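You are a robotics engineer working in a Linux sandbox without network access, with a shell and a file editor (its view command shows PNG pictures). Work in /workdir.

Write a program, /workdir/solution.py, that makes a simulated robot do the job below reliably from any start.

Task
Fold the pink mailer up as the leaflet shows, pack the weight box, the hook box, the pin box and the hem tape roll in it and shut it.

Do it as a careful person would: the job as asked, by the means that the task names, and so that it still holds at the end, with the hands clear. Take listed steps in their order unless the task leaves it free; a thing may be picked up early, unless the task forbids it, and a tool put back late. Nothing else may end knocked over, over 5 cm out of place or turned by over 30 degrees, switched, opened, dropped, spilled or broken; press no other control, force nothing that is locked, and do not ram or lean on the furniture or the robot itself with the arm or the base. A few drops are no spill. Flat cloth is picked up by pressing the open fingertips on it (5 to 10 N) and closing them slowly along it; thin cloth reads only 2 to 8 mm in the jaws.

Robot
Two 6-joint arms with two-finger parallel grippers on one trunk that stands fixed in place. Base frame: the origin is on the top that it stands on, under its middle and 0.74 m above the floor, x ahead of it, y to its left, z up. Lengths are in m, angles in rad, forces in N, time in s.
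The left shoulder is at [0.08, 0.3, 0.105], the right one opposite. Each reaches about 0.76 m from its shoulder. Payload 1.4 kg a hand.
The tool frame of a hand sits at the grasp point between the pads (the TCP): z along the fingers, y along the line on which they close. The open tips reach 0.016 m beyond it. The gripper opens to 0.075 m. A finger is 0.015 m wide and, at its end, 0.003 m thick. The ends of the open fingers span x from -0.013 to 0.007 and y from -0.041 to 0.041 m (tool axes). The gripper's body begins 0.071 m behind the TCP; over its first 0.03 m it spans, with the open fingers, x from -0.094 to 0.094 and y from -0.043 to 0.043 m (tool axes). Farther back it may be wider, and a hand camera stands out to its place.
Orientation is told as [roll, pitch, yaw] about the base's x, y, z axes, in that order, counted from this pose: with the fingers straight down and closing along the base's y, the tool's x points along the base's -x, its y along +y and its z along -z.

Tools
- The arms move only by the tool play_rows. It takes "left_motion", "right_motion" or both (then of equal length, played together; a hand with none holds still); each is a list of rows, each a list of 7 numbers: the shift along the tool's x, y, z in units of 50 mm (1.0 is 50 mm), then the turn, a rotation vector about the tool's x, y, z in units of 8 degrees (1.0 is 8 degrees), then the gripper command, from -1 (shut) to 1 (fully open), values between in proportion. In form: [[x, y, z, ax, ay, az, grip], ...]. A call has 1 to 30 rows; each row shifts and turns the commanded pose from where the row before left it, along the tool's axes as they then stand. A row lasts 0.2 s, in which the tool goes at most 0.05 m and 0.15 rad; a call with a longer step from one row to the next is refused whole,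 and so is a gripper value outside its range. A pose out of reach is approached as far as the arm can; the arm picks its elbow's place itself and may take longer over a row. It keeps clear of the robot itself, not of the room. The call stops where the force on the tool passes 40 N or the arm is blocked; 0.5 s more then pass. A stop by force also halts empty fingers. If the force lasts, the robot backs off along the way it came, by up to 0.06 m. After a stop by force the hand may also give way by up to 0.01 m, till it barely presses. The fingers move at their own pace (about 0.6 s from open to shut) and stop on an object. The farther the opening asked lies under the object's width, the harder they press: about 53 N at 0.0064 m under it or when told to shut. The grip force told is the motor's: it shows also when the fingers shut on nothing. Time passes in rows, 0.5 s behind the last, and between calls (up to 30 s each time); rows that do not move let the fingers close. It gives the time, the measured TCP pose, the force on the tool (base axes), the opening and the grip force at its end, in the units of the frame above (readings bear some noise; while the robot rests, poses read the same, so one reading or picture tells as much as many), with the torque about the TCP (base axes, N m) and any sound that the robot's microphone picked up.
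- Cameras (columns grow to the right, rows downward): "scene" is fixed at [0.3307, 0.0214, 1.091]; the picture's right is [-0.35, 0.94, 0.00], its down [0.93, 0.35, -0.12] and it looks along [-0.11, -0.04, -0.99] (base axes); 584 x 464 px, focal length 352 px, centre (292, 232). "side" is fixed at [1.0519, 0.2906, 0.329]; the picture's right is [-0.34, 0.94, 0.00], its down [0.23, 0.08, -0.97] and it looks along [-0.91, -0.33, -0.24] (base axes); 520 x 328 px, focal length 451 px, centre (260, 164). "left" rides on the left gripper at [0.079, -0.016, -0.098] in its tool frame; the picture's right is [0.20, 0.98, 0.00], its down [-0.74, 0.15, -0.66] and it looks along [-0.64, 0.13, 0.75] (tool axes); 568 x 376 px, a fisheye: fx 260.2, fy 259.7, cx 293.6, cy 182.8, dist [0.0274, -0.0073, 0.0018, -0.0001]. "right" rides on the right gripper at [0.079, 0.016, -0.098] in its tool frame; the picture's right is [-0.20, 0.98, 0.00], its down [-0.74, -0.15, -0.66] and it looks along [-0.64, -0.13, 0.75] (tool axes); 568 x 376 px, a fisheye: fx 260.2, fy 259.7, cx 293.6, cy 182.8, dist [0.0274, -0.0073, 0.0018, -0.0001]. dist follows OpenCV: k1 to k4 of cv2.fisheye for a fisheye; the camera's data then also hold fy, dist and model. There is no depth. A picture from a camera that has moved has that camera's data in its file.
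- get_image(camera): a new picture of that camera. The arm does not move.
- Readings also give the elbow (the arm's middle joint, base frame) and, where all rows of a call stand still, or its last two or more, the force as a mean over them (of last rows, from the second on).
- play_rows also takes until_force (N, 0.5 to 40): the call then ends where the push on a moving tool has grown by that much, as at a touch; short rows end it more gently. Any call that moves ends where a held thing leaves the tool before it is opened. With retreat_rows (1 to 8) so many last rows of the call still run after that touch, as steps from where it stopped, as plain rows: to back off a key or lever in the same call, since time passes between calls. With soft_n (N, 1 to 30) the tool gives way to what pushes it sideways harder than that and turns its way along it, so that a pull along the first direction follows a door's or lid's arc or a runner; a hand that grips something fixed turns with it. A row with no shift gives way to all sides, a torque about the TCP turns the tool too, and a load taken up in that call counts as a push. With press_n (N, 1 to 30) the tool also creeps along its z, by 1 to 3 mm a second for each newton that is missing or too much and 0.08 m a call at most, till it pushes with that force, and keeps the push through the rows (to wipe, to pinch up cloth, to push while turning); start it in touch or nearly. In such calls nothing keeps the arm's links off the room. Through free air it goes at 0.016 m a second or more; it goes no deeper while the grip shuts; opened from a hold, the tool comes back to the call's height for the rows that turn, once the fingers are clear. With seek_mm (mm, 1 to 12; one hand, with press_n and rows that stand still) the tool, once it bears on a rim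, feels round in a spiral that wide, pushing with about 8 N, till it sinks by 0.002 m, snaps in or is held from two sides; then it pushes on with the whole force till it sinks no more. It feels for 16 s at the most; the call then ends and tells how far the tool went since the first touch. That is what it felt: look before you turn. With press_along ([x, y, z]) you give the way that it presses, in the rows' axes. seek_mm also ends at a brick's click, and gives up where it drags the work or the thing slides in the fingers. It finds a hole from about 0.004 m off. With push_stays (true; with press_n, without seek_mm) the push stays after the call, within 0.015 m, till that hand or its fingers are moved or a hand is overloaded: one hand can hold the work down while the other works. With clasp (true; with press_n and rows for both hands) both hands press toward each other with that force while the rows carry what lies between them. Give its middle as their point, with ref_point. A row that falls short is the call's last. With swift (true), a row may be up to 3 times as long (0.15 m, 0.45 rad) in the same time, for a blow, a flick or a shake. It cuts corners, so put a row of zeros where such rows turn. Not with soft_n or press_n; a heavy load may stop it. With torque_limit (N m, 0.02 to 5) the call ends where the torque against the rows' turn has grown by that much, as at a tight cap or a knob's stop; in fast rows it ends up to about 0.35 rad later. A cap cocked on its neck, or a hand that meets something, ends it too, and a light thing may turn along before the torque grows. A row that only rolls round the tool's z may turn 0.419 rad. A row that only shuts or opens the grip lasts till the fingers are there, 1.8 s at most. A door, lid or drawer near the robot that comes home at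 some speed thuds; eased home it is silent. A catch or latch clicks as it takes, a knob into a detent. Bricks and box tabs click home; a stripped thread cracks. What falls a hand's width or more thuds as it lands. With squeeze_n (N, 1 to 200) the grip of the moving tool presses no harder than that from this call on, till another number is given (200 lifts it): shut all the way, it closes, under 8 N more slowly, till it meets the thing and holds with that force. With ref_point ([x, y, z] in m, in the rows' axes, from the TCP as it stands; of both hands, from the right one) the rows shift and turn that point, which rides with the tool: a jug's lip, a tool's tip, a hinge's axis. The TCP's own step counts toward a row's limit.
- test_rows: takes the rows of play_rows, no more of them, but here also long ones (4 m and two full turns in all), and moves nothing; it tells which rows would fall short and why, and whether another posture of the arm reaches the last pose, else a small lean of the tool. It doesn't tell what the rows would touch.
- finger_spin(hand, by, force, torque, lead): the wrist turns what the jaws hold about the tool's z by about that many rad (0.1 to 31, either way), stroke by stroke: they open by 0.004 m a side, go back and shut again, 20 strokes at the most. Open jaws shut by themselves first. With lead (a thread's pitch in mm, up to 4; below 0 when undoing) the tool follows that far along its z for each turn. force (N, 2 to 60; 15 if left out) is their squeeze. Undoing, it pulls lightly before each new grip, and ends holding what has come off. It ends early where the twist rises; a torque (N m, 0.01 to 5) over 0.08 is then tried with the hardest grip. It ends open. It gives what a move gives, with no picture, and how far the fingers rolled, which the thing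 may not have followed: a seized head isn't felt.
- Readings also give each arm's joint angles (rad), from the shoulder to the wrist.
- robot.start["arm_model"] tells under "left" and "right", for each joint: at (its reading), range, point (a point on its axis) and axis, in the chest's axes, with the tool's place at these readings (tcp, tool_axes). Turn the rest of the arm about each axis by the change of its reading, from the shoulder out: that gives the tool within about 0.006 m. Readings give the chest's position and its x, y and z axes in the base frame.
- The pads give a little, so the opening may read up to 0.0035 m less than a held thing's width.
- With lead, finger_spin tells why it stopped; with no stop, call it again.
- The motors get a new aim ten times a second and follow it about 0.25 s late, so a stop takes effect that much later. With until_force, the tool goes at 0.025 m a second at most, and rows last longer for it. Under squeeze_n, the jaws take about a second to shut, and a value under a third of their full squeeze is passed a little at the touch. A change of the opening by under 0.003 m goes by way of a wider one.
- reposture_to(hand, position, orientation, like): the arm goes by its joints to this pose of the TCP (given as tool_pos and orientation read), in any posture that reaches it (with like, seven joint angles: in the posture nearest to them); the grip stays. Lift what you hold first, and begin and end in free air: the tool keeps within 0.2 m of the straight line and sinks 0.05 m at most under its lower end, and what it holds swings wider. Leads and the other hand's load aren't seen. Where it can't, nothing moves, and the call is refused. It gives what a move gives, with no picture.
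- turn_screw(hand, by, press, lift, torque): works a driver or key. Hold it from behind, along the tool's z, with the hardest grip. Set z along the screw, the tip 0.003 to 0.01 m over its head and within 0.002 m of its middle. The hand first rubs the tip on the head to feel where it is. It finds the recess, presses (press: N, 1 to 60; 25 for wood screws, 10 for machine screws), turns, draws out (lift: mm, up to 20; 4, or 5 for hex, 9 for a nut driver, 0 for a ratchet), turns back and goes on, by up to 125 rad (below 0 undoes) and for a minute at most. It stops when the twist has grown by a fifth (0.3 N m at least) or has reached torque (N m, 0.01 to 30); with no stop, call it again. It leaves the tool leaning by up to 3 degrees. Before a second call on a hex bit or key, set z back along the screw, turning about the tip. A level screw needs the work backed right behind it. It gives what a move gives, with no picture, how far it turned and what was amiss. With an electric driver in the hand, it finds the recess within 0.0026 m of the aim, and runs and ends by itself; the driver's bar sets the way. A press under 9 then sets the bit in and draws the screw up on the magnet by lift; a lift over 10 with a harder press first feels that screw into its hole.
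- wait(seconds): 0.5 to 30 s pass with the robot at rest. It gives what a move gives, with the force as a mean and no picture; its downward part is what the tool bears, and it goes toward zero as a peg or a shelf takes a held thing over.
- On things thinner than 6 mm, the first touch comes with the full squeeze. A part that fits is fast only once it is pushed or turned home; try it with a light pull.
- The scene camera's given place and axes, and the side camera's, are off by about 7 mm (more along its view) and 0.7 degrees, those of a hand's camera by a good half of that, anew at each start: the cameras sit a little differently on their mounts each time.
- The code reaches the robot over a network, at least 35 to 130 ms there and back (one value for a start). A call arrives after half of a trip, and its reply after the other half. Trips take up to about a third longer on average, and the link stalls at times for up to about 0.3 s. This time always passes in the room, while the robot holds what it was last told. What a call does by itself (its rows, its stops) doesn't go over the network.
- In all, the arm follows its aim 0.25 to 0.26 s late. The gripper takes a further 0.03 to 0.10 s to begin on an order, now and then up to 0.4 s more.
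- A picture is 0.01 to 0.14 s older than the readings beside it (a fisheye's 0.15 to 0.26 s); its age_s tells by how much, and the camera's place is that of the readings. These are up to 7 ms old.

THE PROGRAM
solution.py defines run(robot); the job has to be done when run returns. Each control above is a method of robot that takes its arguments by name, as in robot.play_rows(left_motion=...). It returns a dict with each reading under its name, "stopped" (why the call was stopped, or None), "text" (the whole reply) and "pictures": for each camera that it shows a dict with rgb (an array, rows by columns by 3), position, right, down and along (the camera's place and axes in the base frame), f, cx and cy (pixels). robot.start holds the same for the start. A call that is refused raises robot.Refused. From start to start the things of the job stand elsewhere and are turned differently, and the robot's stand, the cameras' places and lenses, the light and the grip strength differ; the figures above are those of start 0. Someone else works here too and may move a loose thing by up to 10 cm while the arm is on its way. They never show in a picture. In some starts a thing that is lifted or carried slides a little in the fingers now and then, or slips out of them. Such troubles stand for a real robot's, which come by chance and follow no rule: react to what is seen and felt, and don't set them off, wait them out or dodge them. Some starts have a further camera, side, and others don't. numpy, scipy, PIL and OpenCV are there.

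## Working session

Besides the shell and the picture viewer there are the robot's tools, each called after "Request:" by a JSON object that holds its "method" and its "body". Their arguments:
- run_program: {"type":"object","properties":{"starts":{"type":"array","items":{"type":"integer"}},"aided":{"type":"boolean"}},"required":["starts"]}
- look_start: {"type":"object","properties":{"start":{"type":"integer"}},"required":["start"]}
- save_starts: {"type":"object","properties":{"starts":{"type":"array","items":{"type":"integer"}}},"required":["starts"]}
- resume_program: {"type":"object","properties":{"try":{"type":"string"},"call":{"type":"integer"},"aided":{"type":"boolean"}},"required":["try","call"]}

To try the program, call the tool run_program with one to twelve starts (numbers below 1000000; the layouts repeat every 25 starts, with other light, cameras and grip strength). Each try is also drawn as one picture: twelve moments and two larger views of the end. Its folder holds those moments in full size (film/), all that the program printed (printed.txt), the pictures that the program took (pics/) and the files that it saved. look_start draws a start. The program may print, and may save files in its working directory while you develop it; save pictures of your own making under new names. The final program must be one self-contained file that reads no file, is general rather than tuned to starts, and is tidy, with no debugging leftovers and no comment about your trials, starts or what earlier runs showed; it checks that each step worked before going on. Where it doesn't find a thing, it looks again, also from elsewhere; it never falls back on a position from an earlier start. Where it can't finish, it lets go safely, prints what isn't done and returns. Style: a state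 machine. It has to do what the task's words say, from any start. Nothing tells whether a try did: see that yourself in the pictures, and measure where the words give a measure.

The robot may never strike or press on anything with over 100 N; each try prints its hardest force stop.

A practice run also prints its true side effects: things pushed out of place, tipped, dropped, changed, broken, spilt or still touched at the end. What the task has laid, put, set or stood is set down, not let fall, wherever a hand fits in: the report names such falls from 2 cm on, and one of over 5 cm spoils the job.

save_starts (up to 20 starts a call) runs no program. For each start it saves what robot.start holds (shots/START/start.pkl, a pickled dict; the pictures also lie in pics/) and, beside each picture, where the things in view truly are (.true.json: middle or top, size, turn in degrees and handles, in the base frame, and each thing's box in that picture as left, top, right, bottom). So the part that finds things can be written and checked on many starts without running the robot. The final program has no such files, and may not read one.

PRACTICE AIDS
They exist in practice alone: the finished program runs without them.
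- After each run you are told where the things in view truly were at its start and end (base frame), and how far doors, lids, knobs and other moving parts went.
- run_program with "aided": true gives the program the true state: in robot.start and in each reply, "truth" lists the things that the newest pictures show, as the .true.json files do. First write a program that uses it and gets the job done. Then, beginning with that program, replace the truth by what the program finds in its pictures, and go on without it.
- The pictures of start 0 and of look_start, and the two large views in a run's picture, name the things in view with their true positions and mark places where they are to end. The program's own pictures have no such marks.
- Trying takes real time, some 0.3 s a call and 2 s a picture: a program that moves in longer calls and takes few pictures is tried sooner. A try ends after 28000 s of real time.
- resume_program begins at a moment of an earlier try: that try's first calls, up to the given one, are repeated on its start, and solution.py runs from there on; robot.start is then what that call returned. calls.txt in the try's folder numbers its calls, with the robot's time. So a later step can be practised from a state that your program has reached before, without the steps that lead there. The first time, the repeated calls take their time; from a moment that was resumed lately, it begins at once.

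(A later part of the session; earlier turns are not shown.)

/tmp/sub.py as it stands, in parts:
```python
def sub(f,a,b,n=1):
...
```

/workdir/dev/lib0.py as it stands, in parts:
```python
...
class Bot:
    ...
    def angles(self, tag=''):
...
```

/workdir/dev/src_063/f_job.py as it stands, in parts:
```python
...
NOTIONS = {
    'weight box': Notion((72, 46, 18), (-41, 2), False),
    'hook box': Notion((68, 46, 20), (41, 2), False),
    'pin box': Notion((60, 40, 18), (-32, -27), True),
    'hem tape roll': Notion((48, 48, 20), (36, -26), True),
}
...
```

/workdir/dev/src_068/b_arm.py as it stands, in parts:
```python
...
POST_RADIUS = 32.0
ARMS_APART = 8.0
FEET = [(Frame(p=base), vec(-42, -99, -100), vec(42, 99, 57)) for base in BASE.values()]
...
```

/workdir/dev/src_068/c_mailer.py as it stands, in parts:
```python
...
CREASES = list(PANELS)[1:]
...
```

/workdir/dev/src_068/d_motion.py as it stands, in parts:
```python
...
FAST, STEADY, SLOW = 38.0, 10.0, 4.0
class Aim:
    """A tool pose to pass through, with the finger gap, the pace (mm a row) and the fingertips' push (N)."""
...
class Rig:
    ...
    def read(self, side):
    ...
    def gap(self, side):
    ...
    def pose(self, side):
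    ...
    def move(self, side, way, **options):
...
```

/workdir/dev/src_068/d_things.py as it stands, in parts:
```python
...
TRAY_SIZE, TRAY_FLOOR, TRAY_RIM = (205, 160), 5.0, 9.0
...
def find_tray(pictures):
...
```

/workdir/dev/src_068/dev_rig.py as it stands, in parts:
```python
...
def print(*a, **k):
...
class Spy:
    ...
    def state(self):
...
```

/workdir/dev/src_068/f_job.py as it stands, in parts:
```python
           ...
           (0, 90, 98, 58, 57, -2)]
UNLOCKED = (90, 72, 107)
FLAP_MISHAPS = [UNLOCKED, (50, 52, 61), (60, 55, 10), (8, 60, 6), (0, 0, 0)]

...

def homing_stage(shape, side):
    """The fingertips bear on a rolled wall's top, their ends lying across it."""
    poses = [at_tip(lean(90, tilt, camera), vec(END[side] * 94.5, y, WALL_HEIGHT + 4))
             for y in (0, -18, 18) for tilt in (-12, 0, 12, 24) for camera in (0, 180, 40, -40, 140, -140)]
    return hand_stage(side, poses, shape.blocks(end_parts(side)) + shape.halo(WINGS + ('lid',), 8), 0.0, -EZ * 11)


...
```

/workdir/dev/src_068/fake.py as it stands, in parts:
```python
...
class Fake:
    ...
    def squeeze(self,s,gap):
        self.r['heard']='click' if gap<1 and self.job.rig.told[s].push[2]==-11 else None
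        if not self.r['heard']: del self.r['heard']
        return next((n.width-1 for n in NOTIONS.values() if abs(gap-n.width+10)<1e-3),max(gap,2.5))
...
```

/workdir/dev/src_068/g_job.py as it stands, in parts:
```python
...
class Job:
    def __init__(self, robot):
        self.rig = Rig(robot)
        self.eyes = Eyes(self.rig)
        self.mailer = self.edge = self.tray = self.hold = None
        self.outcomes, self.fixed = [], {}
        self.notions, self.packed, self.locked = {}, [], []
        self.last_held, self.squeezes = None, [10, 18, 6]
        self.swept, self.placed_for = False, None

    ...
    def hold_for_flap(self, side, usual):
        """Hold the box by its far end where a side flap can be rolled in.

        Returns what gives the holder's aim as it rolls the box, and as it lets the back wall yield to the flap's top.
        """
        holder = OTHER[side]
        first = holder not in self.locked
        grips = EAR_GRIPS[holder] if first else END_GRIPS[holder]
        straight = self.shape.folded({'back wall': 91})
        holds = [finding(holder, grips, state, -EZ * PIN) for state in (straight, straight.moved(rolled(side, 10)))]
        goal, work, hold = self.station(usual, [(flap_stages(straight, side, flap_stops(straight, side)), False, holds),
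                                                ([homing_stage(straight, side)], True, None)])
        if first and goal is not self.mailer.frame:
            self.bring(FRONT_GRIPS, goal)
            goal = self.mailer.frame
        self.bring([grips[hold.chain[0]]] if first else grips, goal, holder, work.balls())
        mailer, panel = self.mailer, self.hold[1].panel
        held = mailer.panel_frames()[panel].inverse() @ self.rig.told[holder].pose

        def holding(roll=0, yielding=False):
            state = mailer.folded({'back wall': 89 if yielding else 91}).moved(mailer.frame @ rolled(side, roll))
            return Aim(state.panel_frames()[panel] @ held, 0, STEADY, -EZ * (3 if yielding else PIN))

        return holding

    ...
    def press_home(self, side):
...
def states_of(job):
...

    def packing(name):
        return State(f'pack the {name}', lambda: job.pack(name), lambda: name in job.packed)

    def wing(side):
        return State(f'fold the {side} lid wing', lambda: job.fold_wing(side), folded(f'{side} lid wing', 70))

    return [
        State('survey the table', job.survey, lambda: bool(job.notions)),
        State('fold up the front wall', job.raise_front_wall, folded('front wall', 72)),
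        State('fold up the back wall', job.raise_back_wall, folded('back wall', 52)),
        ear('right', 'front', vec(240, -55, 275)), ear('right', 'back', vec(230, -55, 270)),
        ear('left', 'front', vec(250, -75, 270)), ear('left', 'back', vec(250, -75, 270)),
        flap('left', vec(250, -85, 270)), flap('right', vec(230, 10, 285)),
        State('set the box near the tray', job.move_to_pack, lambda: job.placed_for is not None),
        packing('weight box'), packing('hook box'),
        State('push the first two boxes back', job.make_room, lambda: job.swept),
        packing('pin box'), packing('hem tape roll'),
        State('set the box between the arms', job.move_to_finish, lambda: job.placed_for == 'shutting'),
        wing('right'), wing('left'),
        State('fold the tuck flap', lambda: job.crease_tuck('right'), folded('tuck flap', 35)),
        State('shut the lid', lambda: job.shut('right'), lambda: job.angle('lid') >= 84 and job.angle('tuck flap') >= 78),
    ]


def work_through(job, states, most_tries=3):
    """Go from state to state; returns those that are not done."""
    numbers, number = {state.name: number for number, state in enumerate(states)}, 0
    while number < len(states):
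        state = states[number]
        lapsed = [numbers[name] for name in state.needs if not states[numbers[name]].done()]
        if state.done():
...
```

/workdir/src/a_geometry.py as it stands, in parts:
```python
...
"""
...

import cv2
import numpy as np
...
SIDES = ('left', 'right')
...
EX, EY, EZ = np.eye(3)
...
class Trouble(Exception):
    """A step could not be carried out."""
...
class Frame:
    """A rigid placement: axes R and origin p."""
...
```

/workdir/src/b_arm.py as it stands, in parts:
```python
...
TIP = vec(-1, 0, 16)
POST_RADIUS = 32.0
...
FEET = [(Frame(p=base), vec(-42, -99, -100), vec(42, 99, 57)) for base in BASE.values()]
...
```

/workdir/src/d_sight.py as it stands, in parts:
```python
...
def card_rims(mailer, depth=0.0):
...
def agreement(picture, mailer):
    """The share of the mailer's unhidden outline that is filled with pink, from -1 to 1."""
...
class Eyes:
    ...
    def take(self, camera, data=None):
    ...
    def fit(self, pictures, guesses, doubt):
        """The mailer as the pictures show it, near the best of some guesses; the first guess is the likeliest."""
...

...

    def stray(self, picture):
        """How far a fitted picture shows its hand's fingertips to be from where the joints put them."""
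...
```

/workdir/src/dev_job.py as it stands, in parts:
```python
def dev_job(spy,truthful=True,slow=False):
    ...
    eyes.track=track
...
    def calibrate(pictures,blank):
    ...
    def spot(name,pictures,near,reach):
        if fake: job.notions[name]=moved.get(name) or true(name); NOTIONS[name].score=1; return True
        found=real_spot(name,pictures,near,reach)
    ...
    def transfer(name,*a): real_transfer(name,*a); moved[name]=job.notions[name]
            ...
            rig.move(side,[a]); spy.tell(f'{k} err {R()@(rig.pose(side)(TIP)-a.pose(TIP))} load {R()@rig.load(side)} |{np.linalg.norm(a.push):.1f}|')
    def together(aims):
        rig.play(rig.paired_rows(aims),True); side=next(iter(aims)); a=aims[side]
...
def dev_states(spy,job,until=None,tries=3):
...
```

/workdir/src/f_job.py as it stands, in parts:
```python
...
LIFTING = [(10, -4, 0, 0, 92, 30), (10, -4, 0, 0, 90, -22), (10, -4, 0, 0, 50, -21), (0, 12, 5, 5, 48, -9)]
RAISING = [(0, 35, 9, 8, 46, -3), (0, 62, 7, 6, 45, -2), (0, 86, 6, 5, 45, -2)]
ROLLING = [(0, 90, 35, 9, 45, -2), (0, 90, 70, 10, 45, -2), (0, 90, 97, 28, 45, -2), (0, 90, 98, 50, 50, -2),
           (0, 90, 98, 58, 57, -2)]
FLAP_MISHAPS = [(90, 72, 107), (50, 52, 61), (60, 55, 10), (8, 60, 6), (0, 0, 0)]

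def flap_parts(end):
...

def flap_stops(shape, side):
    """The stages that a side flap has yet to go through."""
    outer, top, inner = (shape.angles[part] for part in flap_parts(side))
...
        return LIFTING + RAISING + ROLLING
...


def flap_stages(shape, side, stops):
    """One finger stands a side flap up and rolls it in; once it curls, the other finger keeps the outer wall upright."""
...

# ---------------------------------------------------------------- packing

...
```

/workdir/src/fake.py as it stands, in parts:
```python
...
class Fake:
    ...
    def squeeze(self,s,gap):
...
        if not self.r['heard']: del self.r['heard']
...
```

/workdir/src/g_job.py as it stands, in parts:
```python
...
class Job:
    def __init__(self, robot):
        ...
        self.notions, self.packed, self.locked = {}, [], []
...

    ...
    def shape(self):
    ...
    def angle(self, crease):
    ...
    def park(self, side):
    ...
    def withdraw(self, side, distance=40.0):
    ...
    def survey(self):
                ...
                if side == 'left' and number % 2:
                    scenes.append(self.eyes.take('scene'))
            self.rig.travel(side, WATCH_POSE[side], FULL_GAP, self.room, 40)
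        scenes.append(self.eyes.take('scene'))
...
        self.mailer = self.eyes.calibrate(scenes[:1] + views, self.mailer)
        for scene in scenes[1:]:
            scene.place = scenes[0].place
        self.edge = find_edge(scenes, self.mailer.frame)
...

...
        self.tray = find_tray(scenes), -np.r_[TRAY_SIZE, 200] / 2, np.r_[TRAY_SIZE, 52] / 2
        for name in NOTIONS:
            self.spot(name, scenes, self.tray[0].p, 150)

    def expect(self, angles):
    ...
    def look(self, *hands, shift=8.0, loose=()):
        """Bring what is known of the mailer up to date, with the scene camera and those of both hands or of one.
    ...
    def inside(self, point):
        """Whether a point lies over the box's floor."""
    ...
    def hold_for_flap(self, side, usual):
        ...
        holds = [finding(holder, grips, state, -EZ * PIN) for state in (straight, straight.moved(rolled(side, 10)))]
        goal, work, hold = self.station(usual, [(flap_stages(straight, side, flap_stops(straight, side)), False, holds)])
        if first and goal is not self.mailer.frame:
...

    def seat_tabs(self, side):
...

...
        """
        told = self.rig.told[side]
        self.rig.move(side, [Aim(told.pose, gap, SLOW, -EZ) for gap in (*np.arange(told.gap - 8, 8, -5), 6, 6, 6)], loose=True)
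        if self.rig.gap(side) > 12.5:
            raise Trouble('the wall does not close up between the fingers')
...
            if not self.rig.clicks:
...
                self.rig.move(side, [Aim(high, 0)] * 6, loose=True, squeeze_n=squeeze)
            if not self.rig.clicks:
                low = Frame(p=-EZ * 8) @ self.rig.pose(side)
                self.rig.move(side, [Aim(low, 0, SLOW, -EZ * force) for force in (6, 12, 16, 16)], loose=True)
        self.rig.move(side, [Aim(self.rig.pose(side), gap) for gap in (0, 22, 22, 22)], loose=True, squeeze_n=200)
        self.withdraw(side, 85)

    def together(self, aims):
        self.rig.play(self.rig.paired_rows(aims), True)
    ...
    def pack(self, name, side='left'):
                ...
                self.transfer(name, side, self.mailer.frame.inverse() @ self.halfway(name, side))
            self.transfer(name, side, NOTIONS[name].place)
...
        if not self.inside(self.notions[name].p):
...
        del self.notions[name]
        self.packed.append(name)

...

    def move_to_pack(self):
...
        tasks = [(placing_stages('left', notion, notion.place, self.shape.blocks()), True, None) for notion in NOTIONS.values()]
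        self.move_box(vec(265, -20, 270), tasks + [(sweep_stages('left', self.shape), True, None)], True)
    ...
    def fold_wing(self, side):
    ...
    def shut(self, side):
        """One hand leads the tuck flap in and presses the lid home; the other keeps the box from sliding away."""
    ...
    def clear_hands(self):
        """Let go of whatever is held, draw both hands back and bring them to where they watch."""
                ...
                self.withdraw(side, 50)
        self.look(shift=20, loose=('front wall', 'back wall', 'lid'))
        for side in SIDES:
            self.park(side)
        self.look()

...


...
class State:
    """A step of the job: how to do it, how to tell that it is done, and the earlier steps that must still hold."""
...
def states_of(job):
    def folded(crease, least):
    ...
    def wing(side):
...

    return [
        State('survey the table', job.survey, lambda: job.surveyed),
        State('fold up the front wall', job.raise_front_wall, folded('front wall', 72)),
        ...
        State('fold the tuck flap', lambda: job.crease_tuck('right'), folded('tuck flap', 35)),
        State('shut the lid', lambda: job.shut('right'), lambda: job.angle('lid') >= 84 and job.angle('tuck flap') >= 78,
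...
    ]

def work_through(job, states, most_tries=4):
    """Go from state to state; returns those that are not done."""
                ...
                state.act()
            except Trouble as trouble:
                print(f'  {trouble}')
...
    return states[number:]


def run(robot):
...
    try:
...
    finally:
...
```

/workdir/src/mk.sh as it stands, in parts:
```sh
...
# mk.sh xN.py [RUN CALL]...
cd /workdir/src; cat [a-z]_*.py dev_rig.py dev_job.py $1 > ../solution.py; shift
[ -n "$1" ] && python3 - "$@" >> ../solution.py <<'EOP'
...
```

```bash
cd /workdir/src; cat > /tmp/ed1.py <<'EOF'
exec(open('/tmp/sub.py').read())
import re
sub('b_arm.py','ARMS_APART = 8.0','ARMS_APART = 17.0')
s=open('f_job.py').read()
a=s.index('def flap_stops'); b=s.index('def flap_stages')
s=s[:a]+'''def flap_stops(shape, side):
    """The stages that a side flap has yet to go through."""
    outer, top, inner = (shape.angles[part] for part in flap_parts(side))
    if max(outer, top + inner - 20) < 22:
        return LIFTING + RAISING + ROLLING
    outer, curl = (90, min(top + inner, 80)) if outer > 75 else (outer, min(top + inner, 120))
    now = min(curl, 55), max(curl - 55, 0)
    ahead = [(0, max(wall, outer), *max((top, inner), now, key=sum), along, depth) for _, wall, top, inner, along, depth in RAISING + ROLLING]
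    return [(0, outer, *now, 45, -26)] + list(dict.fromkeys(ahead))


'''+s[b:]
a=s.index('def homing_stage'); b=s.index('# ---------------------------------------------------------------- packing')
s=s[:a]+s[b:]
s=s.replace("UNLOCKED = (90, 72, 107)\nFLAP_MISHAPS = [UNLOCKED, (50, 52, 61),","FLAP_MISHAPS = [(90, 72, 107), (50, 52, 61),")
open('f_job.py','w').write(s)

s=open('g_job.py').read()
a=s.index('    def seat_tabs'); b=s.index('    def together')
s=s[:a]+'''    def seat_tabs(self, side):
        """With the fingers astride a rolled wall, squeeze it upright, then draw its tabs into their slots.

        The grip for that must be light enough to slide down the outer wall.
        """
        told = self.rig.told[side]
        self.rig.move(side, [Aim(told.pose, gap, SLOW, -EZ) for gap in (*np.arange(told.gap - 8, 8, -5), 6, 6, 6)], loose=True)
        if self.rig.gap(side) > 12.5:
            raise Trouble('the wall does not close up between the fingers')
        high = Frame(p=EZ * (28 - self.rig.pose(side)(TIP)[2])) @ self.rig.pose(side)
        for squeeze in (10, 7, 11, 5):
            if not self.rig.clicks:
                self.rig.move(side, [Aim(self.rig.pose(side), 16)] * 3 + [Aim(high, 16, 6)], loose=True)
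                self.rig.move(side, [Aim(high, 0)] * 6, loose=True, squeeze_n=squeeze)
            if not self.rig.clicks:
                low = Frame(p=-EZ * 8) @ self.rig.pose(side)
                self.rig.move(side, [Aim(low, 0, SLOW, -EZ * force) for force in (6, 12, 16, 16)], loose=True)
        self.rig.move(side, [Aim(self.rig.pose(side), gap) for gap in (0, 22, 22, 22)], loose=True, squeeze_n=200)
        self.withdraw(side, 85)

'''+s[b:]
open('g_job.py','w').write(s)
g='g_job.py'
sub(g,'''        if not self.rig.clicks:
            self.press_home(side)
''','')
sub(g,'''False, holds),
                                                ([homing_stage(straight, side)], True, None)])''','False, holds)])')
sub(g,"        self.last_held, self.squeezes = None, [10, 18, 6]\n        self.swept, self.placed_for = False, None","        self.last_held = self.placed_for = None\n        self.surveyed = self.swept = False")
sub(g,'''        self.mailer = self.eyes.calibrate(scenes[:1] + views, self.mailer)
''','''        scenes.append(self.eyes.take('scene'))
        if self.eyes.moved(scenes[0], scenes[-1], self.mailer):
            raise Trouble('the blank has moved')
        self.mailer = self.eyes.calibrate(scenes[:1] + views, self.mailer)
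''')
sub(g,'''        self.tray = find_tray(scenes), -np.r_[TRAY_SIZE, 200] / 2, np.r_[TRAY_SIZE, 52] / 2
        for name in NOTIONS:
            self.spot(name, scenes, self.tray[0].p, 150)
''','''        self.survey_tray(scenes)
        self.surveyed = True

    def survey_tray(self, scenes):
        self.tray = find_tray(scenes), -np.r_[TRAY_SIZE, 200] / 2, np.r_[TRAY_SIZE, 52] / 2
        for name in NOTIONS:
            self.spot(name, scenes, self.tray[0].p, 150)
''')
sub(g,"lambda: bool(job.notions))","lambda: job.surveyed)")
sub('d_sight.py','''    def stray(self, picture):''','''    def moved(self, earlier, later, mailer):
        """Whether the mailer lies elsewhere in the later of two scene pictures."""
        before, after = (self.fit([scene], [mailer], np.r_[20, 20, 6, [0] * len(CREASES)]) for scene in (earlier, later))
        return agreement(later, after) < 0.8 or np.abs(card_rims(after) - card_rims(before)).max() > 6

    def stray(self, picture):''')
# packing
sub(g,'''    def move_to_pack(self):
''','''    def move_to_pack(self):
        with suppress(Trouble):
            self.survey_tray([self.eyes.take('scene')])
''')
sub(g,'''            self.transfer(name, side, NOTIONS[name].place)
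        del self.notions[name]
''','''            self.transfer(name, side, NOTIONS[name].place)
            self.spot(name, [self.eyes.take(side)], self.notions[name].p, 130)
        if not self.inside(self.notions[name].p):
            raise Trouble(f'the {name} has not stayed in the box')
        del self.notions[name]
''')
sub(g,'''        return State(f'fold the {side} lid wing', lambda: job.fold_wing(side), folded(f'{side} lid wing', 70))
''','''        name = f'{side} lid wing'
        return State(f'fold the {name}', lambda: job.fold_wing(side), lambda: job.angle(name) >= (70 if job.angle('tuck flap') < 35 else 50))
''')
sub(g,'''job.angle('lid') >= 84 and job.angle('tuck flap') >= 78),''','''job.angle('lid') >= 84 and job.angle('tuck flap') >= 78,
              ['fold the right lid wing', 'fold the left lid wing', 'fold the tuck flap']),''')
sub(g,'''        self.look(shift=20, loose=('front wall', 'back wall', 'lid'))
        for side in SIDES:
            self.park(side)
''','''        self.look(shift=20, loose=('front wall', 'back wall', 'lid'))
        for side in SIDES:
            self.park(side)
        self.look()

    def recover(self):
        """Clear the hands, trying anew if an arm is held up on its way."""
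        for _ in range(3 * (self.tray is not None)):
            with suppress(Trouble):
                return self.clear_hands()
''')
sub(g,'''            except Trouble as trouble:
                print(f'  {trouble}')
                job.clear_hands()
                job.look()
    return states[number:]
''','''            except Trouble as trouble:
                print(f'  {trouble}')
                job.recover()
    return states[number:]


def run(robot):
    job = Job(robot)
    try:
        undone = work_through(job, states_of(job))
    finally:
        job.recover()
    print('Not done: ' + '; '.join(state.name for state in undone) if undone else 'The mailer is packed and shut.')
''')
sub(g,'most_tries=3','most_tries=4')
sub('a_geometry.py','import cv2','from contextlib import suppress\n\nimport cv2')
sub('dev_job.py',"    if fake: eyes.stray=lambda p:np.zeros(3)","    if fake: eyes.stray=lambda p:np.zeros(3); eyes.moved=lambda *a:False")
sub('fake.py',"self.r['heard']='click' if gap<1 and self.job.rig.told[s].push[2]==-11 else None","self.r['heard']='click' if gap<1 and self.job.rig.told[s].push[2]==-16 else None")
sub('dev_job.py',"if fake: job.notions[name]=moved.get(name) or true(name)","if fake: job.notions[name]=moved.get(name) or true(name)")
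EOF
python3 /tmp/ed1.py; cat > x4.py <<'EOF'
def main(spy):
    job=dev_job(spy,False); dev_states(spy,job,tries=3); job.recover()
EOF
./mk.sh x4.py; sed -i '$d' /tmp/r1.py; OMP_NUM_THREADS=1 python3 /tmp/r1.py; time ./fk.sh 4 0 8 9 18 17 12 1 6 11
```

```text
{'fw': 87, 'bw': 88, 'lid': -27, 'tf': -1, 'lfe': 90, 'lbe': 90, 'low': 90, 'lwt': 90, 'liw': 90, 'llw': 1, 'rfe': 91, 'rbe': 86, 'row': 53, 'rwt': 29, 'riw': 96, 'rlw': -1}
[[0.0, 53.0, 55.0, 65.0, 45.0, -26.0], [0.0, 53.0, 55.0, 65.0, 46.0, -3.0], [0.0, 62.0, 55.0, 65.0, 45.0, -2.0], [0.0, 86.0, 55.0, 65.0, 45.0, -2.0], [0.0, 90.0, 55.0, 65.0, 45.0, -2.0], [0.0, 90.0, 97.0, 28.0, 45.0, -2.0], [0.0, 90.0, 98.0, 50.0, 50.0, -2.0], [0.0, 90.0, 98.0, 58.0, 57.0, -2.0]]
72 0.0 0.0 54>180 c90
47 0.0 0.0 40>180 c90
46 0.0 0.0 32>180 c89
46 0.0 0.0 12>180 c89
46 0.0 0.0 8>180 c89
45 0.0 0.0 0>0 c89
36 1.0 1.0 2>180 c89
33 1.0 1.0 3>0 c89
 pack the weight box: carry 74 [48, 45, 73, 59, 59, 87, 101, 115, 129, 143, 129
 pack the pin box: carry 149 [48, 45, 45, 73, 101, 129, 143, 171, 157, 157, 
 pack the hem tape roll: carry 87 [50, 73, 87, 129, 143, 129, 129, 129, 115, 115, 
 shut the lid: LEFT []
 shut the lid: 4 robot time 618 cpu 37.9
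 shut the lid: LEFT []
 shut the lid: 0 robot time 655 cpu 36.6
 fold up the back wall: station 36 76 [155. -95.] 245 [38, 20]
 fold in the right front ear: way 96
 fold in the left back ear: FAKE: robot gap 113, table gap 4 ('both', 0, 19, [[241.0, -17.0, 117.0], [299.0, -198.0, 45.0]]) ['<lambda>', 'fold_ear', 
 pack the pin box: carry 73 [48, 59, 59, 73, 87, 101, 101, 101, 101, 88]
 pack the hem tape roll: carry 94 [50, 59, 59, 59, 59, 73, 87, 101, 101, 101, 87, 
 shut the lid: LEFT []
 shut the lid: 8 robot time 637 cpu 35.6
 fold up the back wall: station 36 122 [ 155. -135.] 230 [74, 26]
 fold up the back wall: stroke right 74 0 0 0 5 19 4 2 11 1 1 1 0 3 6 36>72 c138 
 fold in the right front ear: FAKE: robot gap 13, table gap 117 ('right', 5, 13, [[337.0, 289.0, 200.0], [89.0, 1.0, 54.0]]) ['<lambda>', 'fold_ear', 
 fold in the left back ear: FAKE: robot gap 51, table gap 4 ('right', 0, 19, [[170.0, 40.0, 124.0], [179.0, -151.0, 45.0]]) ['<lambda>', 'fold_ear', '
 roll in the left wall: station 34 87 [270. -85.] 285 [74, 0]
 roll in the left wall: stroke left 71 1 26 0 0 0 0 0 0 0 0 1 1 56>-60 c-155 | 55
 roll in the left wall: FAKE: robot gap 13, table gap 41 ('left', 5, 6, [[206.0, 178.0, 32.0], [288.0, -193.0, 23.0]]) ['<lambda>', 'fold_flap', 'toge
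 set the box between the arms: station 11 82 [210. 40.] 285 [39, 30, 0, 0]
 shut the lid: LEFT []
 shut the lid: 9 robot time 627 cpu 37.2
 fold in the left back ear: FAKE: robot gap 48, table gap 4 ('left', 1, 19, [[169.0, 62.0, 126.0], [179.0, -131.0, 45.0]]) ['<lambda>', 'fold_ear', 'e
 roll in the left wall: station 41 88 [270. -85.] 285 [73, 0]
 shut the lid: LEFT []
 shut the lid: 18 robot time 620 cpu 38.3
 pack the hook box: carry 79 [50, 59, 59, 59, 59, 73, 87, 87, 101, 115, 101, 
 shut the lid: LEFT []
 shut the lid: 17 robot time 636 cpu 31.5
 pack the pin box: carry 78 [48, 87, 87, 101, 101, 115, 115, 115, 101, 101, 
 pack the hem tape roll: carry 84 [50, 73, 87, 101, 101, 101, 101, 115, 101, 87, 8
 shut the lid: LEFT []
 shut the lid: 12 robot time 639 cpu 34.0
 shut the lid: LEFT []
 shut the lid: 1 robot time 633 cpu 37.8
 fold up the back wall: FAKE: robot gap 43, table gap 5 ('left', 0, 22, [[168.0, 18.0, -22.0], [322.0, -125.0, 87.0]]) ['raise_back_wall', 'fold_wall'
 shut the lid: LEFT []
 shut the lid: 6 robot time 613 cpu 30.7
 fold up the front wall: press 490 490 24>-30 c-125
 fold up the front wall: FAKE: robot gap 38, table gap -4 ('both', 0, 5, [[197.0, 159.0, -18.0], [258.0, 111.0, 15.0]]) ['raise_front_wall', 'fold_wal
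 fold up the front wall: FAKE: robot gap 45, table gap 5 ('both', 0, 15, [[197.0, 159.0, -18.0], [244.0, 89.0, -22.0]]) ['raise_front_wall', 'fold_wal
 pack the hook box: carry 76 [50, 45, 45, 45, 45, 45, 45, 45, 45, 45, 45, 45,
 shut the lid: LEFT []
 shut the lid: 11 robot time 677 cpu 36.1
real	3m6.:00s
user	5m54.807s
sys	0m2.204s
```

Request:
{"method": "run_program", "body": {"starts": [58,59,68,67,62,50,51,56,61,54,70,63], "aided": true}}

```text
start 58: the program ran to its end; ended at 271 s after 170 calls; force stops 0; side effects: none; picture: runs/070_start58/film.png
truly, at the start (base frame, m): pink mailer middle [0.127, -0.141, 0.002], turned 45.0 degrees; weight box middle [0.388, 0.194, 0.014], turned 149.0 degrees; pink mailer inside top [0.124, -0.139, 0.003], turned 45.0 degrees; hook box middle [0.304, 0.253, 0.015], turned 142.0 degrees; pin box middle [0.343, 0.13, 0.014], turned 147.0 degrees; hem tape roll middle [0.259, 0.188, 0.015], turned 145.0 degrees; thread guide post middle [0.467, 0.41, 0.027], turned 45.0 degrees; notions order tray middle [0.324, 0.191, 0.005], turned 145.0 degrees; bobbin cover middle [0.516, 0.368, 0.018], turned 45.0 degrees; pin rack middle [0.52, 0.407, 0.009], turned 45.0 degrees; bobbin case middle [0.58, 0.297, 0.007], turned 45.0 degrees; spool pin middle [0.516, 0.46, 0.051], turned 45.0 degrees; spool felt middle [0.563, 0.414, 0.015], turned 45.0 degrees; pink mailer right front ear middle [0.282, -0.121, 0.002], turned to -0.0 degrees (shut 90.0, open 0.0); pink mailer front wall middle [0.195, -0.209, 0.002], turned to 0.0 degrees (shut 90.0, open 0.0); wound bobbin middle [0.629, 0.346, 0.006], turned 45.0 degrees
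truly, at the end (base frame, m): pink mailer middle [0.131, -0.06, 0.002], turned -93.0 degrees; weight box middle [0.389, 0.197, 0.014], turned 149.0 degrees; pink mailer inside top [0.135, -0.06, 0.003], turned -93.0 degrees; hook box middle [0.306, 0.256, 0.015], turned 142.0 degrees; pin box middle [0.344, 0.133, 0.014], turned 147.0 degrees; hem tape roll middle [0.26, 0.191, 0.015], turned 145.0 degrees; pink mailer front wall middle [0.065, -0.056, 0.034], turned to 86.1 degrees (shut 90.0, open 0.0); pink mailer right front ear middle [0.041, -0.173, 0.031], turned to -37.8 degrees (shut 90.0, open 0.0); pink mailer right outer wall middle [0.124, -0.191, 0.002], turned to 0.0 degrees (shut 90.0, open 0.0); pink mailer right wall top middle [0.122, -0.226, 0.002], turned to 0.0 degrees (shut 90.0, open 0.0); pink mailer back wall middle [0.209, -0.064, 0.031], turned to 65.0 degrees (shut 90.0, open 0.0); pink mailer right back ear middle [0.201, -0.187, 0.03], turned to 1.4 degrees (shut 90.0, open 0.0); pink mailer right inner wall middle [0.12, -0.262, 0.002], turned to -0.0 degrees (shut 90.0, open 0.0); pink mailer left front ear middle [0.053, 0.062, 0.031], turned to -37.7 degrees (shut 90.0, open 0.0); pink mailer left outer wall middle [0.138, 0.071, 0.002], turned to 0.4 degrees (shut 90.0, open 0.0); notions order tray middle [0.325, 0.195, 0.005], turned 145.0 degrees
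truly, parts that move: pink mailer right front ear turns from 90 (shut) to 0 (open) degrees: -0 at the start, -71.3 to -0 on the way, -37.8 at the end; pink mailer front wall turns from 90 (shut) to 0 (open) degrees: 0 at the start, 0 to 159 on the way, 86.1 at the end; pink mailer right outer wall turns from 90 (shut) to 0 (open) degrees: 0 at the start, 0 to 0.2 on the way, 0 at the end; pink mailer right back ear turns from 90 (shut) to 0 (open) degrees: 0 at the start, 0 to 1.4 on the way, 1.4 at the end; pink mailer right wall top turns from 90 (shut) to 0 (open) degrees: 0 at the start, 0 to 0 on the way, 0 at the end; pink mailer right inner wall turns from 90 (shut) to 0 (open) degrees: 0 at the start, 0 to 0 on the way, -0 at the end; pink mailer back wall turns from 90 (shut) to 0 (open) degrees: -0 at the start, -0 to 132.6 on the way, 65 at the end; pink mailer right lid wing turns from 90 (shut) to 0 (open) degrees: 0 at the start, 0 to 1.4 on the way, 1.4 at the end

start 59: the program ran to its end; ended at 795 s after 558 calls; force stops 0; side effects: none; picture: runs/070_start59/film.png
truly, at the start (base frame, m): pink mailer middle [0.092, -0.106, 0.002], turned 45.0 degrees; weight box middle [0.418, 0.119, 0.014], turned 113.0 degrees; pink mailer inside top [0.089, -0.103, 0.003], turned 45.0 degrees; hook box middle [0.384, 0.215, 0.015], turned 106.0 degrees; pin box middle [0.345, 0.093, 0.014], turned 111.0 degrees; hem tape roll middle [0.31, 0.189, 0.015], turned 109.0 degrees; bobbin cover middle [0.481, 0.403, 0.018], turned 45.0 degrees; thread guide post middle [0.431, 0.445, 0.027], turned 45.0 degrees; notions order tray middle [0.365, 0.154, 0.005], turned 109.0 degrees; bobbin case middle [0.544, 0.332, 0.007],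 turned 45.0 degrees; pin rack middle [0.484, 0.442, 0.009], turned 45.0 degrees; spool felt middle [0.528, 0.45, 0.015], turned 45.0 degrees; spool pin middle [0.481, 0.495, 0.051], turned 45.0 degrees; wound bobbin middle [0.594, 0.382, 0.006], turned 45.0 degrees; hem guide middle [0.629, 0.31, 0.008], turned 45.0 degrees; pink mailer right front ear middle [0.247, -0.086, 0.002], turned to -0.0 degrees (shut 90.0, open 0.0)
truly, at the end (base frame, m): pink mailer middle [0.189, 0.002, 0.002], turned -90.0 degrees; weight box middle [0.223, 0.039, 0.012], turned 90.0 degrees; pink mailer inside top [0.193, 0.002, 0.003], turned -90.0 degrees; hook box middle [0.222, -0.047, 0.013], turned 88.0 degrees; pin box middle [0.162, 0.033, 0.012], turned 90.0 degrees; hem tape roll middle [0.168, -0.033, 0.013], turned -130.0 degrees; notions order tray middle [0.372, 0.161, 0.005], turned 112.0 degrees; thread guide post middle [0.431, 0.445, 0.027], turned 45.0 degrees; bobbin cover middle [0.481, 0.403, 0.018], turned 45.0 degrees; pink mailer left wall top middle [0.19, 0.097, 0.067], turned to 81.3 degrees (shut 90.0, open 0.0); pink mailer right wall top middle [0.189, -0.093, 0.067], turned to 81.5 degrees (shut 90.0, open 0.0); pink mailer left back ear middle [0.226, 0.097, 0.033], turned to 89.6 degrees (shut 90.0, open 0.0); pink mailer right back ear middle [0.224, -0.094, 0.033], turned to 89.6 degrees (shut 90.0, open 0.0); bobbin case middle [0.544, 0.332, 0.007], turned 45.0 degrees; pin rack middle [0.484, 0.442, 0.009], turned 45.0 degrees; spool pin middle [0.481, 0.495, 0.051], turned 45.0 degrees
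truly, parts that move: pink mailer right front ear turns from 90 (shut) to 0 (open) degrees: -0 at the start, -38.9 to 170 on the way, 89.5 at the end; pink mailer right outer wall turns from 90 (shut) to 0 (open) degrees: 0 at the start, 0 to 90.4 on the way, 89.6 at the end; pink mailer right wall top turns from 90 (shut) to 0 (open) degrees: 0 at the start, 0 to 98.2 on the way, 81.5 at the end; pink mailer right inner wall turns from 90 (shut) to 0 (open) degrees: 0 at the start, 0 to 111.6 on the way, 97.8 at the end; pink mailer right back ear turns from 90 (shut) to 0 (open) degrees: 0 at the start, -2.7 to 148.5 on the way, 89.6 at the end; pink mailer front wall turns from 90 (shut) to 0 (open) degrees: 0 at the start, 0 to 149.6 on the way, 86.2 at the end; pink mailer back wall turns from 90 (shut) to 0 (open) degrees: -0 at the start, -0.1 to 135.9 on the way, 89.3 at the end; pink mailer right lid wing turns from 90 (shut) to 0 (open) degrees: 0 at the start, 0 to 153.4 on the way, 89.6 at the end

start 68: the program ran to its end; ended at 828 s after 554 calls; force stops 0; side effects: none; picture: runs/070_start68/film.png
truly, at the start (base frame, m): pink mailer middle [0.092, -0.106, 0.002], turned 45.0 degrees; weight box middle [0.344, 0.152, 0.014], turned -26.0 degrees; pink mailer inside top [0.089, -0.103, 0.003], turned 45.0 degrees; hook box middle [0.432, 0.101, 0.015], turned -33.0 degrees; pin box middle [0.383, 0.219, 0.014], turned -28.0 degrees; hem tape roll middle [0.472, 0.169, 0.015], turned -30.0 degrees; bobbin cover middle [0.481, 0.403, 0.018], turned 45.0 degrees; thread guide post middle [0.431, 0.445, 0.027], turned 45.0 degrees; notions order tray middle [0.408, 0.16, 0.005], turned -30.0 degrees; bobbin case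 middle [0.544, 0.332, 0.007], turned 45.0 degrees; pin rack middle [0.484, 0.442, 0.009], turned 45.0 degrees; spool felt middle [0.528, 0.45, 0.015], turned 45.0 degrees; spool pin middle [0.481, 0.495, 0.051], turned 45.0 degrees; wound bobbin middle [0.594, 0.382, 0.006], turned 45.0 degrees; hem guide middle [0.629, 0.31, 0.008], turned 45.0 degrees; pink mailer right front ear middle [0.247, -0.086, 0.002], turned to -0.0 degrees (shut 90.0, open 0.0)
truly, at the end (base frame, m): pink mailer middle [0.232, -0.002, 0.002], turned -92.0 degrees; weight box middle [0.267, 0.036, 0.012], turned -86.0 degrees; pink mailer inside top [0.236, -0.002, 0.003], turned -92.0 degrees; hook box middle [0.265, -0.045, 0.013], turned -92.0 degrees; pin box middle [0.218, 0.029, 0.012], turned -93.0 degrees; hem tape roll middle [0.206, -0.038, 0.013], turned -114.0 degrees; notions order tray middle [0.409, 0.163, 0.005], turned -32.0 degrees; thread guide post middle [0.431, 0.445, 0.027], turned 45.0 degrees; pink mailer left wall top middle [0.235, 0.094, 0.067], turned to 79.5 degrees (shut 90.0, open 0.0); pink mailer right wall top middle [0.23, -0.097, 0.067], turned to 83.2 degrees (shut 90.0, open 0.0); bobbin cover middle [0.481, 0.403, 0.018], turned 45.0 degrees; pink mailer left back ear middle [0.27, 0.093, 0.033], turned to 89.6 degrees (shut 90.0, open 0.0); pink mailer left outer wall middle [0.235, 0.097, 0.034], turned to 89.7 degrees (shut 90.0, open 0.0); pink mailer right back ear middle [0.265, -0.098, 0.033], turned to 89.6 degrees (shut 90.0, open 0.0); pink mailer left inner wall middle [0.235, 0.09, 0.036], turned to 99.8 degrees (shut 90.0, open 0.0); pink mailer left lid wing middle [0.236, 0.086, 0.04], turned to 89.1 degrees (shut 90.0, open 0.0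)
truly, parts that move: pink mailer right front ear turns from 90 (shut) to 0 (open) degrees: -0 at the start, -70.1 to 161.4 on the way, 89.5 at the end; pink mailer right outer wall turns from 90 (shut) to 0 (open) degrees: 0 at the start, 0 to 90.4 on the way, 89.6 at the end; pink mailer right wall top turns from 90 (shut) to 0 (open) degrees: 0 at the start, 0 to 99 on the way, 83.2 at the end; pink mailer right inner wall turns from 90 (shut) to 0 (open) degrees: 0 at the start, 0 to 100 on the way, 96.1 at the end; pink mailer right back ear turns from 90 (shut) to 0 (open) degrees: 0 at the start, -4.3 to 150.7 on the way, 89.6 at the end; pink mailer front wall turns from 90 (shut) to 0 (open) degrees: 0 at the start, -1.5 to 158.6 on the way, 86.2 at the end; pink mailer back wall turns from 90 (shut) to 0 (open) degrees: -0 at the start, -0.5 to 136.9 on the way, 90.4 at the end; pink mailer right lid wing turns from 90 (shut) to 0 (open) degrees: 0 at the start, 0 to 150.6 on the way, 89.1 at the end

start 67: the program ran to its end; ended at 832 s after 544 calls; force stops 0; side effects: none; picture: runs/070_start67/film.png
truly, at the start (base frame, m): pink mailer middle [0.092, -0.106, 0.002], turned 45.0 degrees; weight box middle [0.353, 0.305, 0.014], turned -128.0 degrees; pink mailer inside top [0.089, -0.103, 0.003], turned 45.0 degrees; hook box middle [0.284, 0.23, 0.015], turned -135.0 degrees; pin box middle [0.411, 0.253, 0.014], turned -130.0 degrees; hem tape roll middle [0.343, 0.177, 0.015], turned -132.0 degrees; notions order tray middle [0.347, 0.241, 0.005], turned -132.0 degrees; bobbin cover middle [0.481, 0.403, 0.018], turned 45.0 degrees; thread guide post middle [0.431, 0.445, 0.027], turned 45.0 degrees; bobbin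 case middle [0.544, 0.332, 0.007], turned 45.0 degrees; pin rack middle [0.484, 0.442, 0.009], turned 45.0 degrees; spool pin middle [0.481, 0.495, 0.051], turned 45.0 degrees; wound bobbin middle [0.594, 0.382, 0.006], turned 45.0 degrees; hem guide middle [0.629, 0.31, 0.008], turned 45.0 degrees; pink mailer right front ear middle [0.247, -0.086, 0.002], turned to -0.0 degrees (shut 90.0, open 0.0); pink mailer front wall middle [0.16, -0.174, 0.002], turned to 0.0 degrees (shut 90.0, open 0.0)
truly, at the end (base frame, m): pink mailer middle [0.249, -0.039, 0.002], turned -102.0 degrees; weight box middle [0.292, -0.006, 0.012], turned 82.0 degrees; pink mailer inside top [0.253, -0.04, 0.003], turned -102.0 degrees; hook box middle [0.273, -0.085, 0.013], turned 78.0 degrees; pin box middle [0.244, -0.003, 0.012], turned -102.0 degrees; hem tape roll middle [0.226, -0.074, 0.013], turned -27.0 degrees; notions order tray middle [0.347, 0.241, 0.005], turned -132.0 degrees; pink mailer right wall top middle [0.229, -0.132, 0.067], turned to 81.8 degrees (shut 90.0, open 0.0); pink mailer right back ear middle [0.263, -0.14, 0.032], turned to 89.6 degrees (shut 90.0, open 0.0); thread guide post middle [0.431, 0.445, 0.027], turned 45.0 degrees; pink mailer right outer wall middle [0.228, -0.136, 0.034], turned to 89.6 degrees (shut 90.0, open 0.0); pink mailer right lid wing middle [0.231, -0.125, 0.04], turned to 89.1 degrees (shut 90.0, open 0.0); pink mailer right inner wall middle [0.23, -0.129, 0.035], turned to 97.5 degrees (shut 90.0, open 0.0); bobbin cover middle [0.481, 0.403, 0.018], turned 45.0 degrees; pink mailer left wall top middle [0.27, 0.054, 0.067], turned to 79.3 degrees (shut 90.0, open 0.0); pink mailer right front ear middle [0.192, -0.124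, 0.035], turned to 89.5 degrees (shut 90.0, open 0.0)
truly, parts that move: pink mailer right front ear turns from 90 (shut) to 0 (open) degrees: -0 at the start, -68.8 to 157.5 on the way, 89.5 at the end; pink mailer front wall turns from 90 (shut) to 0 (open) degrees: 0 at the start, -0.7 to 158.2 on the way, 86 at the end; pink mailer right outer wall turns from 90 (shut) to 0 (open) degrees: 0 at the start, -0.1 to 90.4 on the way, 89.6 at the end; pink mailer right wall top turns from 90 (shut) to 0 (open) degrees: 0 at the start, -0.1 to 99.3 on the way, 81.8 at the end; pink mailer right inner wall turns from 90 (shut) to 0 (open) degrees: 0 at the start, 0 to 110.9 on the way, 97.5 at the end; pink mailer right back ear turns from 90 (shut) to 0 (open) degrees: 0 at the start, -4.9 to 150.7 on the way, 89.6 at the end; pink mailer back wall turns from 90 (shut) to 0 (open) degrees: -0 at the start, -0.3 to 137.2 on the way, 91.2 at the end; pink mailer right lid wing turns from 90 (shut) to 0 (open) degrees: 0 at the start, 0 to 153.7 on the way, 89.1 at the end

start 62: the program ran to its end; ended at 920 s after 619 calls; force stops 1, the hardest at 40 N; side effects: none; picture: runs/070_start62/film.png
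truly, at the start (base frame, m): pink mailer middle [0.092, -0.106, 0.002], turned 45.0 degrees; weight box middle [0.457, 0.24, 0.014], turned 177.0 degrees; pink mailer inside top [0.089, -0.103, 0.003], turned 45.0 degrees; hook box middle [0.356, 0.252, 0.015], turned 170.0 degrees; pin box middle [0.448, 0.162, 0.014], turned 175.0 degrees; hem tape roll middle [0.346, 0.174, 0.015], turned 173.0 degrees; notions order tray middle [0.402, 0.207, 0.005], turned 173.0 degrees; bobbin cover middle [0.481, 0.403, 0.018], turned 45.0 degrees; thread guide post middle [0.431, 0.445, 0.027], turned 45.0 degrees; bobbin case middle [0.544, 0.332, 0.007], turned 45.0 degrees; pin rack middle [0.484, 0.442, 0.009], turned 45.0 degrees; spool felt middle [0.528, 0.45, 0.015], turned 45.0 degrees; spool pin middle [0.481, 0.495, 0.051], turned 45.0 degrees; wound bobbin middle [0.594, 0.382, 0.006], turned 45.0 degrees; hem guide middle [0.629, 0.31, 0.008], turned 45.0 degrees; pink mailer right front ear middle [0.247, -0.086, 0.002], turned to -0.0 degrees (shut 90.0, open 0.0)
truly, at the end (base frame, m): pink mailer middle [0.288, -0.008, 0.002], turned -103.0 degrees; weight box middle [0.332, 0.028, 0.012], turned 80.0 degrees; pink mailer inside top [0.292, -0.008, 0.003], turned -103.0 degrees; hook box middle [0.312, -0.057, 0.013], turned 74.0 degrees; pin box middle [0.288, 0.032, 0.02], turned -100.0 degrees; hem tape roll middle [0.268, -0.036, 0.013], turned -79.0 degrees; notions order tray middle [0.414, 0.206, 0.005], turned 177.0 degrees; pink mailer right wall top middle [0.267, -0.1, 0.067], turned to 81.0 degrees (shut 90.0, open 0.0); pink mailer left wall top middle [0.31, 0.085, 0.067], turned to 81.5 degrees (shut 90.0, open 0.0); thread guide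 post middle [0.431, 0.445, 0.027], turned 45.0 degrees; pink mailer right outer wall middle [0.266, -0.104, 0.034], turned to 89.6 degrees (shut 90.0, open 0.0); pink mailer left outer wall middle [0.31, 0.088, 0.034], turned to 89.6 degrees (shut 90.0, open 0.0); bobbin cover middle [0.481, 0.403, 0.018], turned 45.0 degrees; pink mailer left front ear middle [0.274, 0.093, 0.034], turned to 89.6 degrees (shut 90.0, open 0.0); pink mailer right inner wall middle [0.268, -0.097, 0.036], turned to 98.3 degrees (shut 90.0, open 0.0); pink mailer right lid wing middle [0.269, -0.092, 0.04], turned to 90.3 degrees (shut 90.0, open 0.0)
truly, parts that move: pink mailer right front ear turns from 90 (shut) to 0 (open) degrees: -0 at the start, -56.7 to 165.4 on the way, 89.6 at the end; pink mailer right outer wall turns from 90 (shut) to 0 (open) degrees: 0 at the start, 0 to 90.4 on the way, 89.6 at the end; pink mailer right wall top turns from 90 (shut) to 0 (open) degrees: 0 at the start, -1 to 99 on the way, 81 at the end; pink mailer right inner wall turns from 90 (shut) to 0 (open) degrees: 0 at the start, -1 to 111.1 on the way, 98.3 at the end; pink mailer right back ear turns from 90 (shut) to 0 (open) degrees: 0 at the start, -1.1 to 149.8 on the way, 89.6 at the end; pink mailer front wall turns from 90 (shut) to 0 (open) degrees: 0 at the start, 0 to 154.6 on the way, 87.1 at the end; pink mailer back wall turns from 90 (shut) to 0 (open) degrees: -0 at the start, -0.4 to 134.8 on the way, 91.2 at the end; pink mailer right lid wing turns from 90 (shut) to 0 (open) degrees: 0 at the start, -1.1 to 154.4 on the way, 90.3 at the end

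start 50: the program ran to its end; ended at 582 s after 396 calls; force stops 0; side effects: pack weights on the floor; picture: runs/070_start50/film.png
truly, at the start (base frame, m): pink mailer middle [0.092, -0.106, 0.002], turned 45.0 degrees; weight box middle [0.339, 0.238, 0.014], turned -42.0 degrees; pink mailer inside top [0.089, -0.103, 0.003], turned 45.0 degrees; hook box middle [0.41, 0.164, 0.015], turned -49.0 degrees; pin box middle [0.395, 0.292, 0.014], turned -44.0 degrees; hem tape roll middle [0.466, 0.219, 0.015], turned -46.0 degrees; notions order tray middle [0.402, 0.228, 0.005], turned -46.0 degrees; bobbin cover middle [0.481, 0.403, 0.018], turned 45.0 degrees; thread guide post middle [0.431, 0.445, 0.027], turned 45.0 degrees; bobbin case middle [0.544, 0.332, 0.007], turned 45.0 degrees; pin rack middle [0.484, 0.442, 0.009], turned 45.0 degrees; spool felt middle [0.528, 0.45, 0.015], turned 45.0 degrees; spool pin middle [0.481, 0.495, 0.051], turned 45.0 degrees; wound bobbin middle [0.594, 0.382, 0.006], turned 45.0 degrees; hem guide middle [0.629, 0.31, 0.008], turned 45.0 degrees; pink mailer right front ear middle [0.247, -0.086, 0.002], turned to -0.0 degrees (shut 90.0, open 0.0)
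truly, at the end (base frame, m): pink mailer middle [0.183, -0.404, -0.65], turned 120.0 degrees; weight box middle [0.241, -0.346, -0.731], turned 129.0 degrees; pink mailer inside top [0.185, -0.403, -0.648], turned 120.0 degrees; hook box middle [0.178, -0.222, 0.01], turned -83.0 degrees; pin box middle [0.395, 0.292, 0.014], turned -44.0 degrees; hem tape roll middle [0.466, 0.219, 0.015], turned -46.0 degrees; notions order tray middle [0.402, 0.228, 0.005], turned -46.0 degrees; thread guide post middle [0.431, 0.445, 0.027], turned 45.0 degrees; bobbin cover middle [0.481, 0.403, 0.018], turned 45.0 degrees; bobbin case middle [0.544, 0.332, 0.007], turned 45.0 degrees; pin rack middle [0.484, 0.442, 0.009], turned 45.0 degrees; spool pin middle [0.481, 0.495, 0.051], turned 45.0 degrees; spool felt middle [0.528, 0.45, 0.015], turned 45.0 degrees; wound bobbin middle [0.594, 0.382, 0.006], turned 45.0 degrees; hem guide middle [0.629, 0.31, 0.008], turned 45.0 degrees; guide thumb nut middle [0.697, 0.371, 0.006], turned 45.0 degrees
truly, parts that move: pink mailer right front ear turns from 90 (shut) to 0 (open) degrees: -0 at the start, -67.5 to 162.3 on the way, 89.6 at the end; pink mailer right outer wall turns from 90 (shut) to 0 (open) degrees: 0 at the start, 0 to 90.4 on the way, 89.6 at the end; pink mailer right wall top turns from 90 (shut) to 0 (open) degrees: 0 at the start, 0 to 98.7 on the way, 79.3 at the end; pink mailer right inner wall turns from 90 (shut) to 0 (open) degrees: 0 at the start, 0 to 110.6 on the way, 100 at the end; pink mailer right back ear turns from 90 (shut) to 0 (open) degrees: 0 at the start, -6 to 154.4 on the way, 89.6 at the end; pink mailer front wall turns from 90 (shut) to 0 (open) degrees: 0 at the start, -0.1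 to 157.9 on the way, 91.2 at the end; pink mailer back wall turns from 90 (shut) to 0 (open) degrees: -0 at the start, -0.7 to 137.8 on the way, 90.8 at the end; pink mailer right lid wing turns from 90 (shut) to 0 (open) degrees: 0 at the start, 0 to 2 on the way, 0.8 at the end

start 51: the program ran to its end; ended at 798 s after 504 calls; force stops 0; side effects: none; picture: runs/070_start51/film.png
truly, at the start (base frame, m): pink mailer middle [0.127, -0.071, 0.002], turned 45.0 degrees; weight box middle [0.376, 0.249, 0.014], turned 64.0 degrees; pink mailer inside top [0.124, -0.068, 0.003], turned 45.0 degrees; hook box middle [0.427, 0.337, 0.015], turned 57.0 degrees; pin box middle [0.309, 0.288, 0.014], turned 62.0 degrees; hem tape roll middle [0.359, 0.377, 0.015], turned 60.0 degrees; notions order tray middle [0.368, 0.313, 0.005], turned 60.0 degrees; bobbin cover middle [0.516, 0.438, 0.018], turned 45.0 degrees; thread guide post middle [0.467, 0.481, 0.027], turned 45.0 degrees; bobbin case middle [0.58, 0.368, 0.007], turned 45.0 degrees; pin rack middle [0.52, 0.477, 0.009], turned 45.0 degrees; spool felt middle [0.563, 0.485, 0.015], turned 45.0 degrees; spool pin middle [0.516, 0.53, 0.051], turned 45.0 degrees; pink mailer right inner wall middle [0.27, 0.072, 0.002], turned to 0.0 degrees (shut 90.0, open 0.0); pink mailer front wall middle [0.195, -0.139, 0.002], turned to 0.0 degrees (shut 90.0, open 0.0); hem guide middle [0.664, 0.346, 0.008], turned 45.0 degrees
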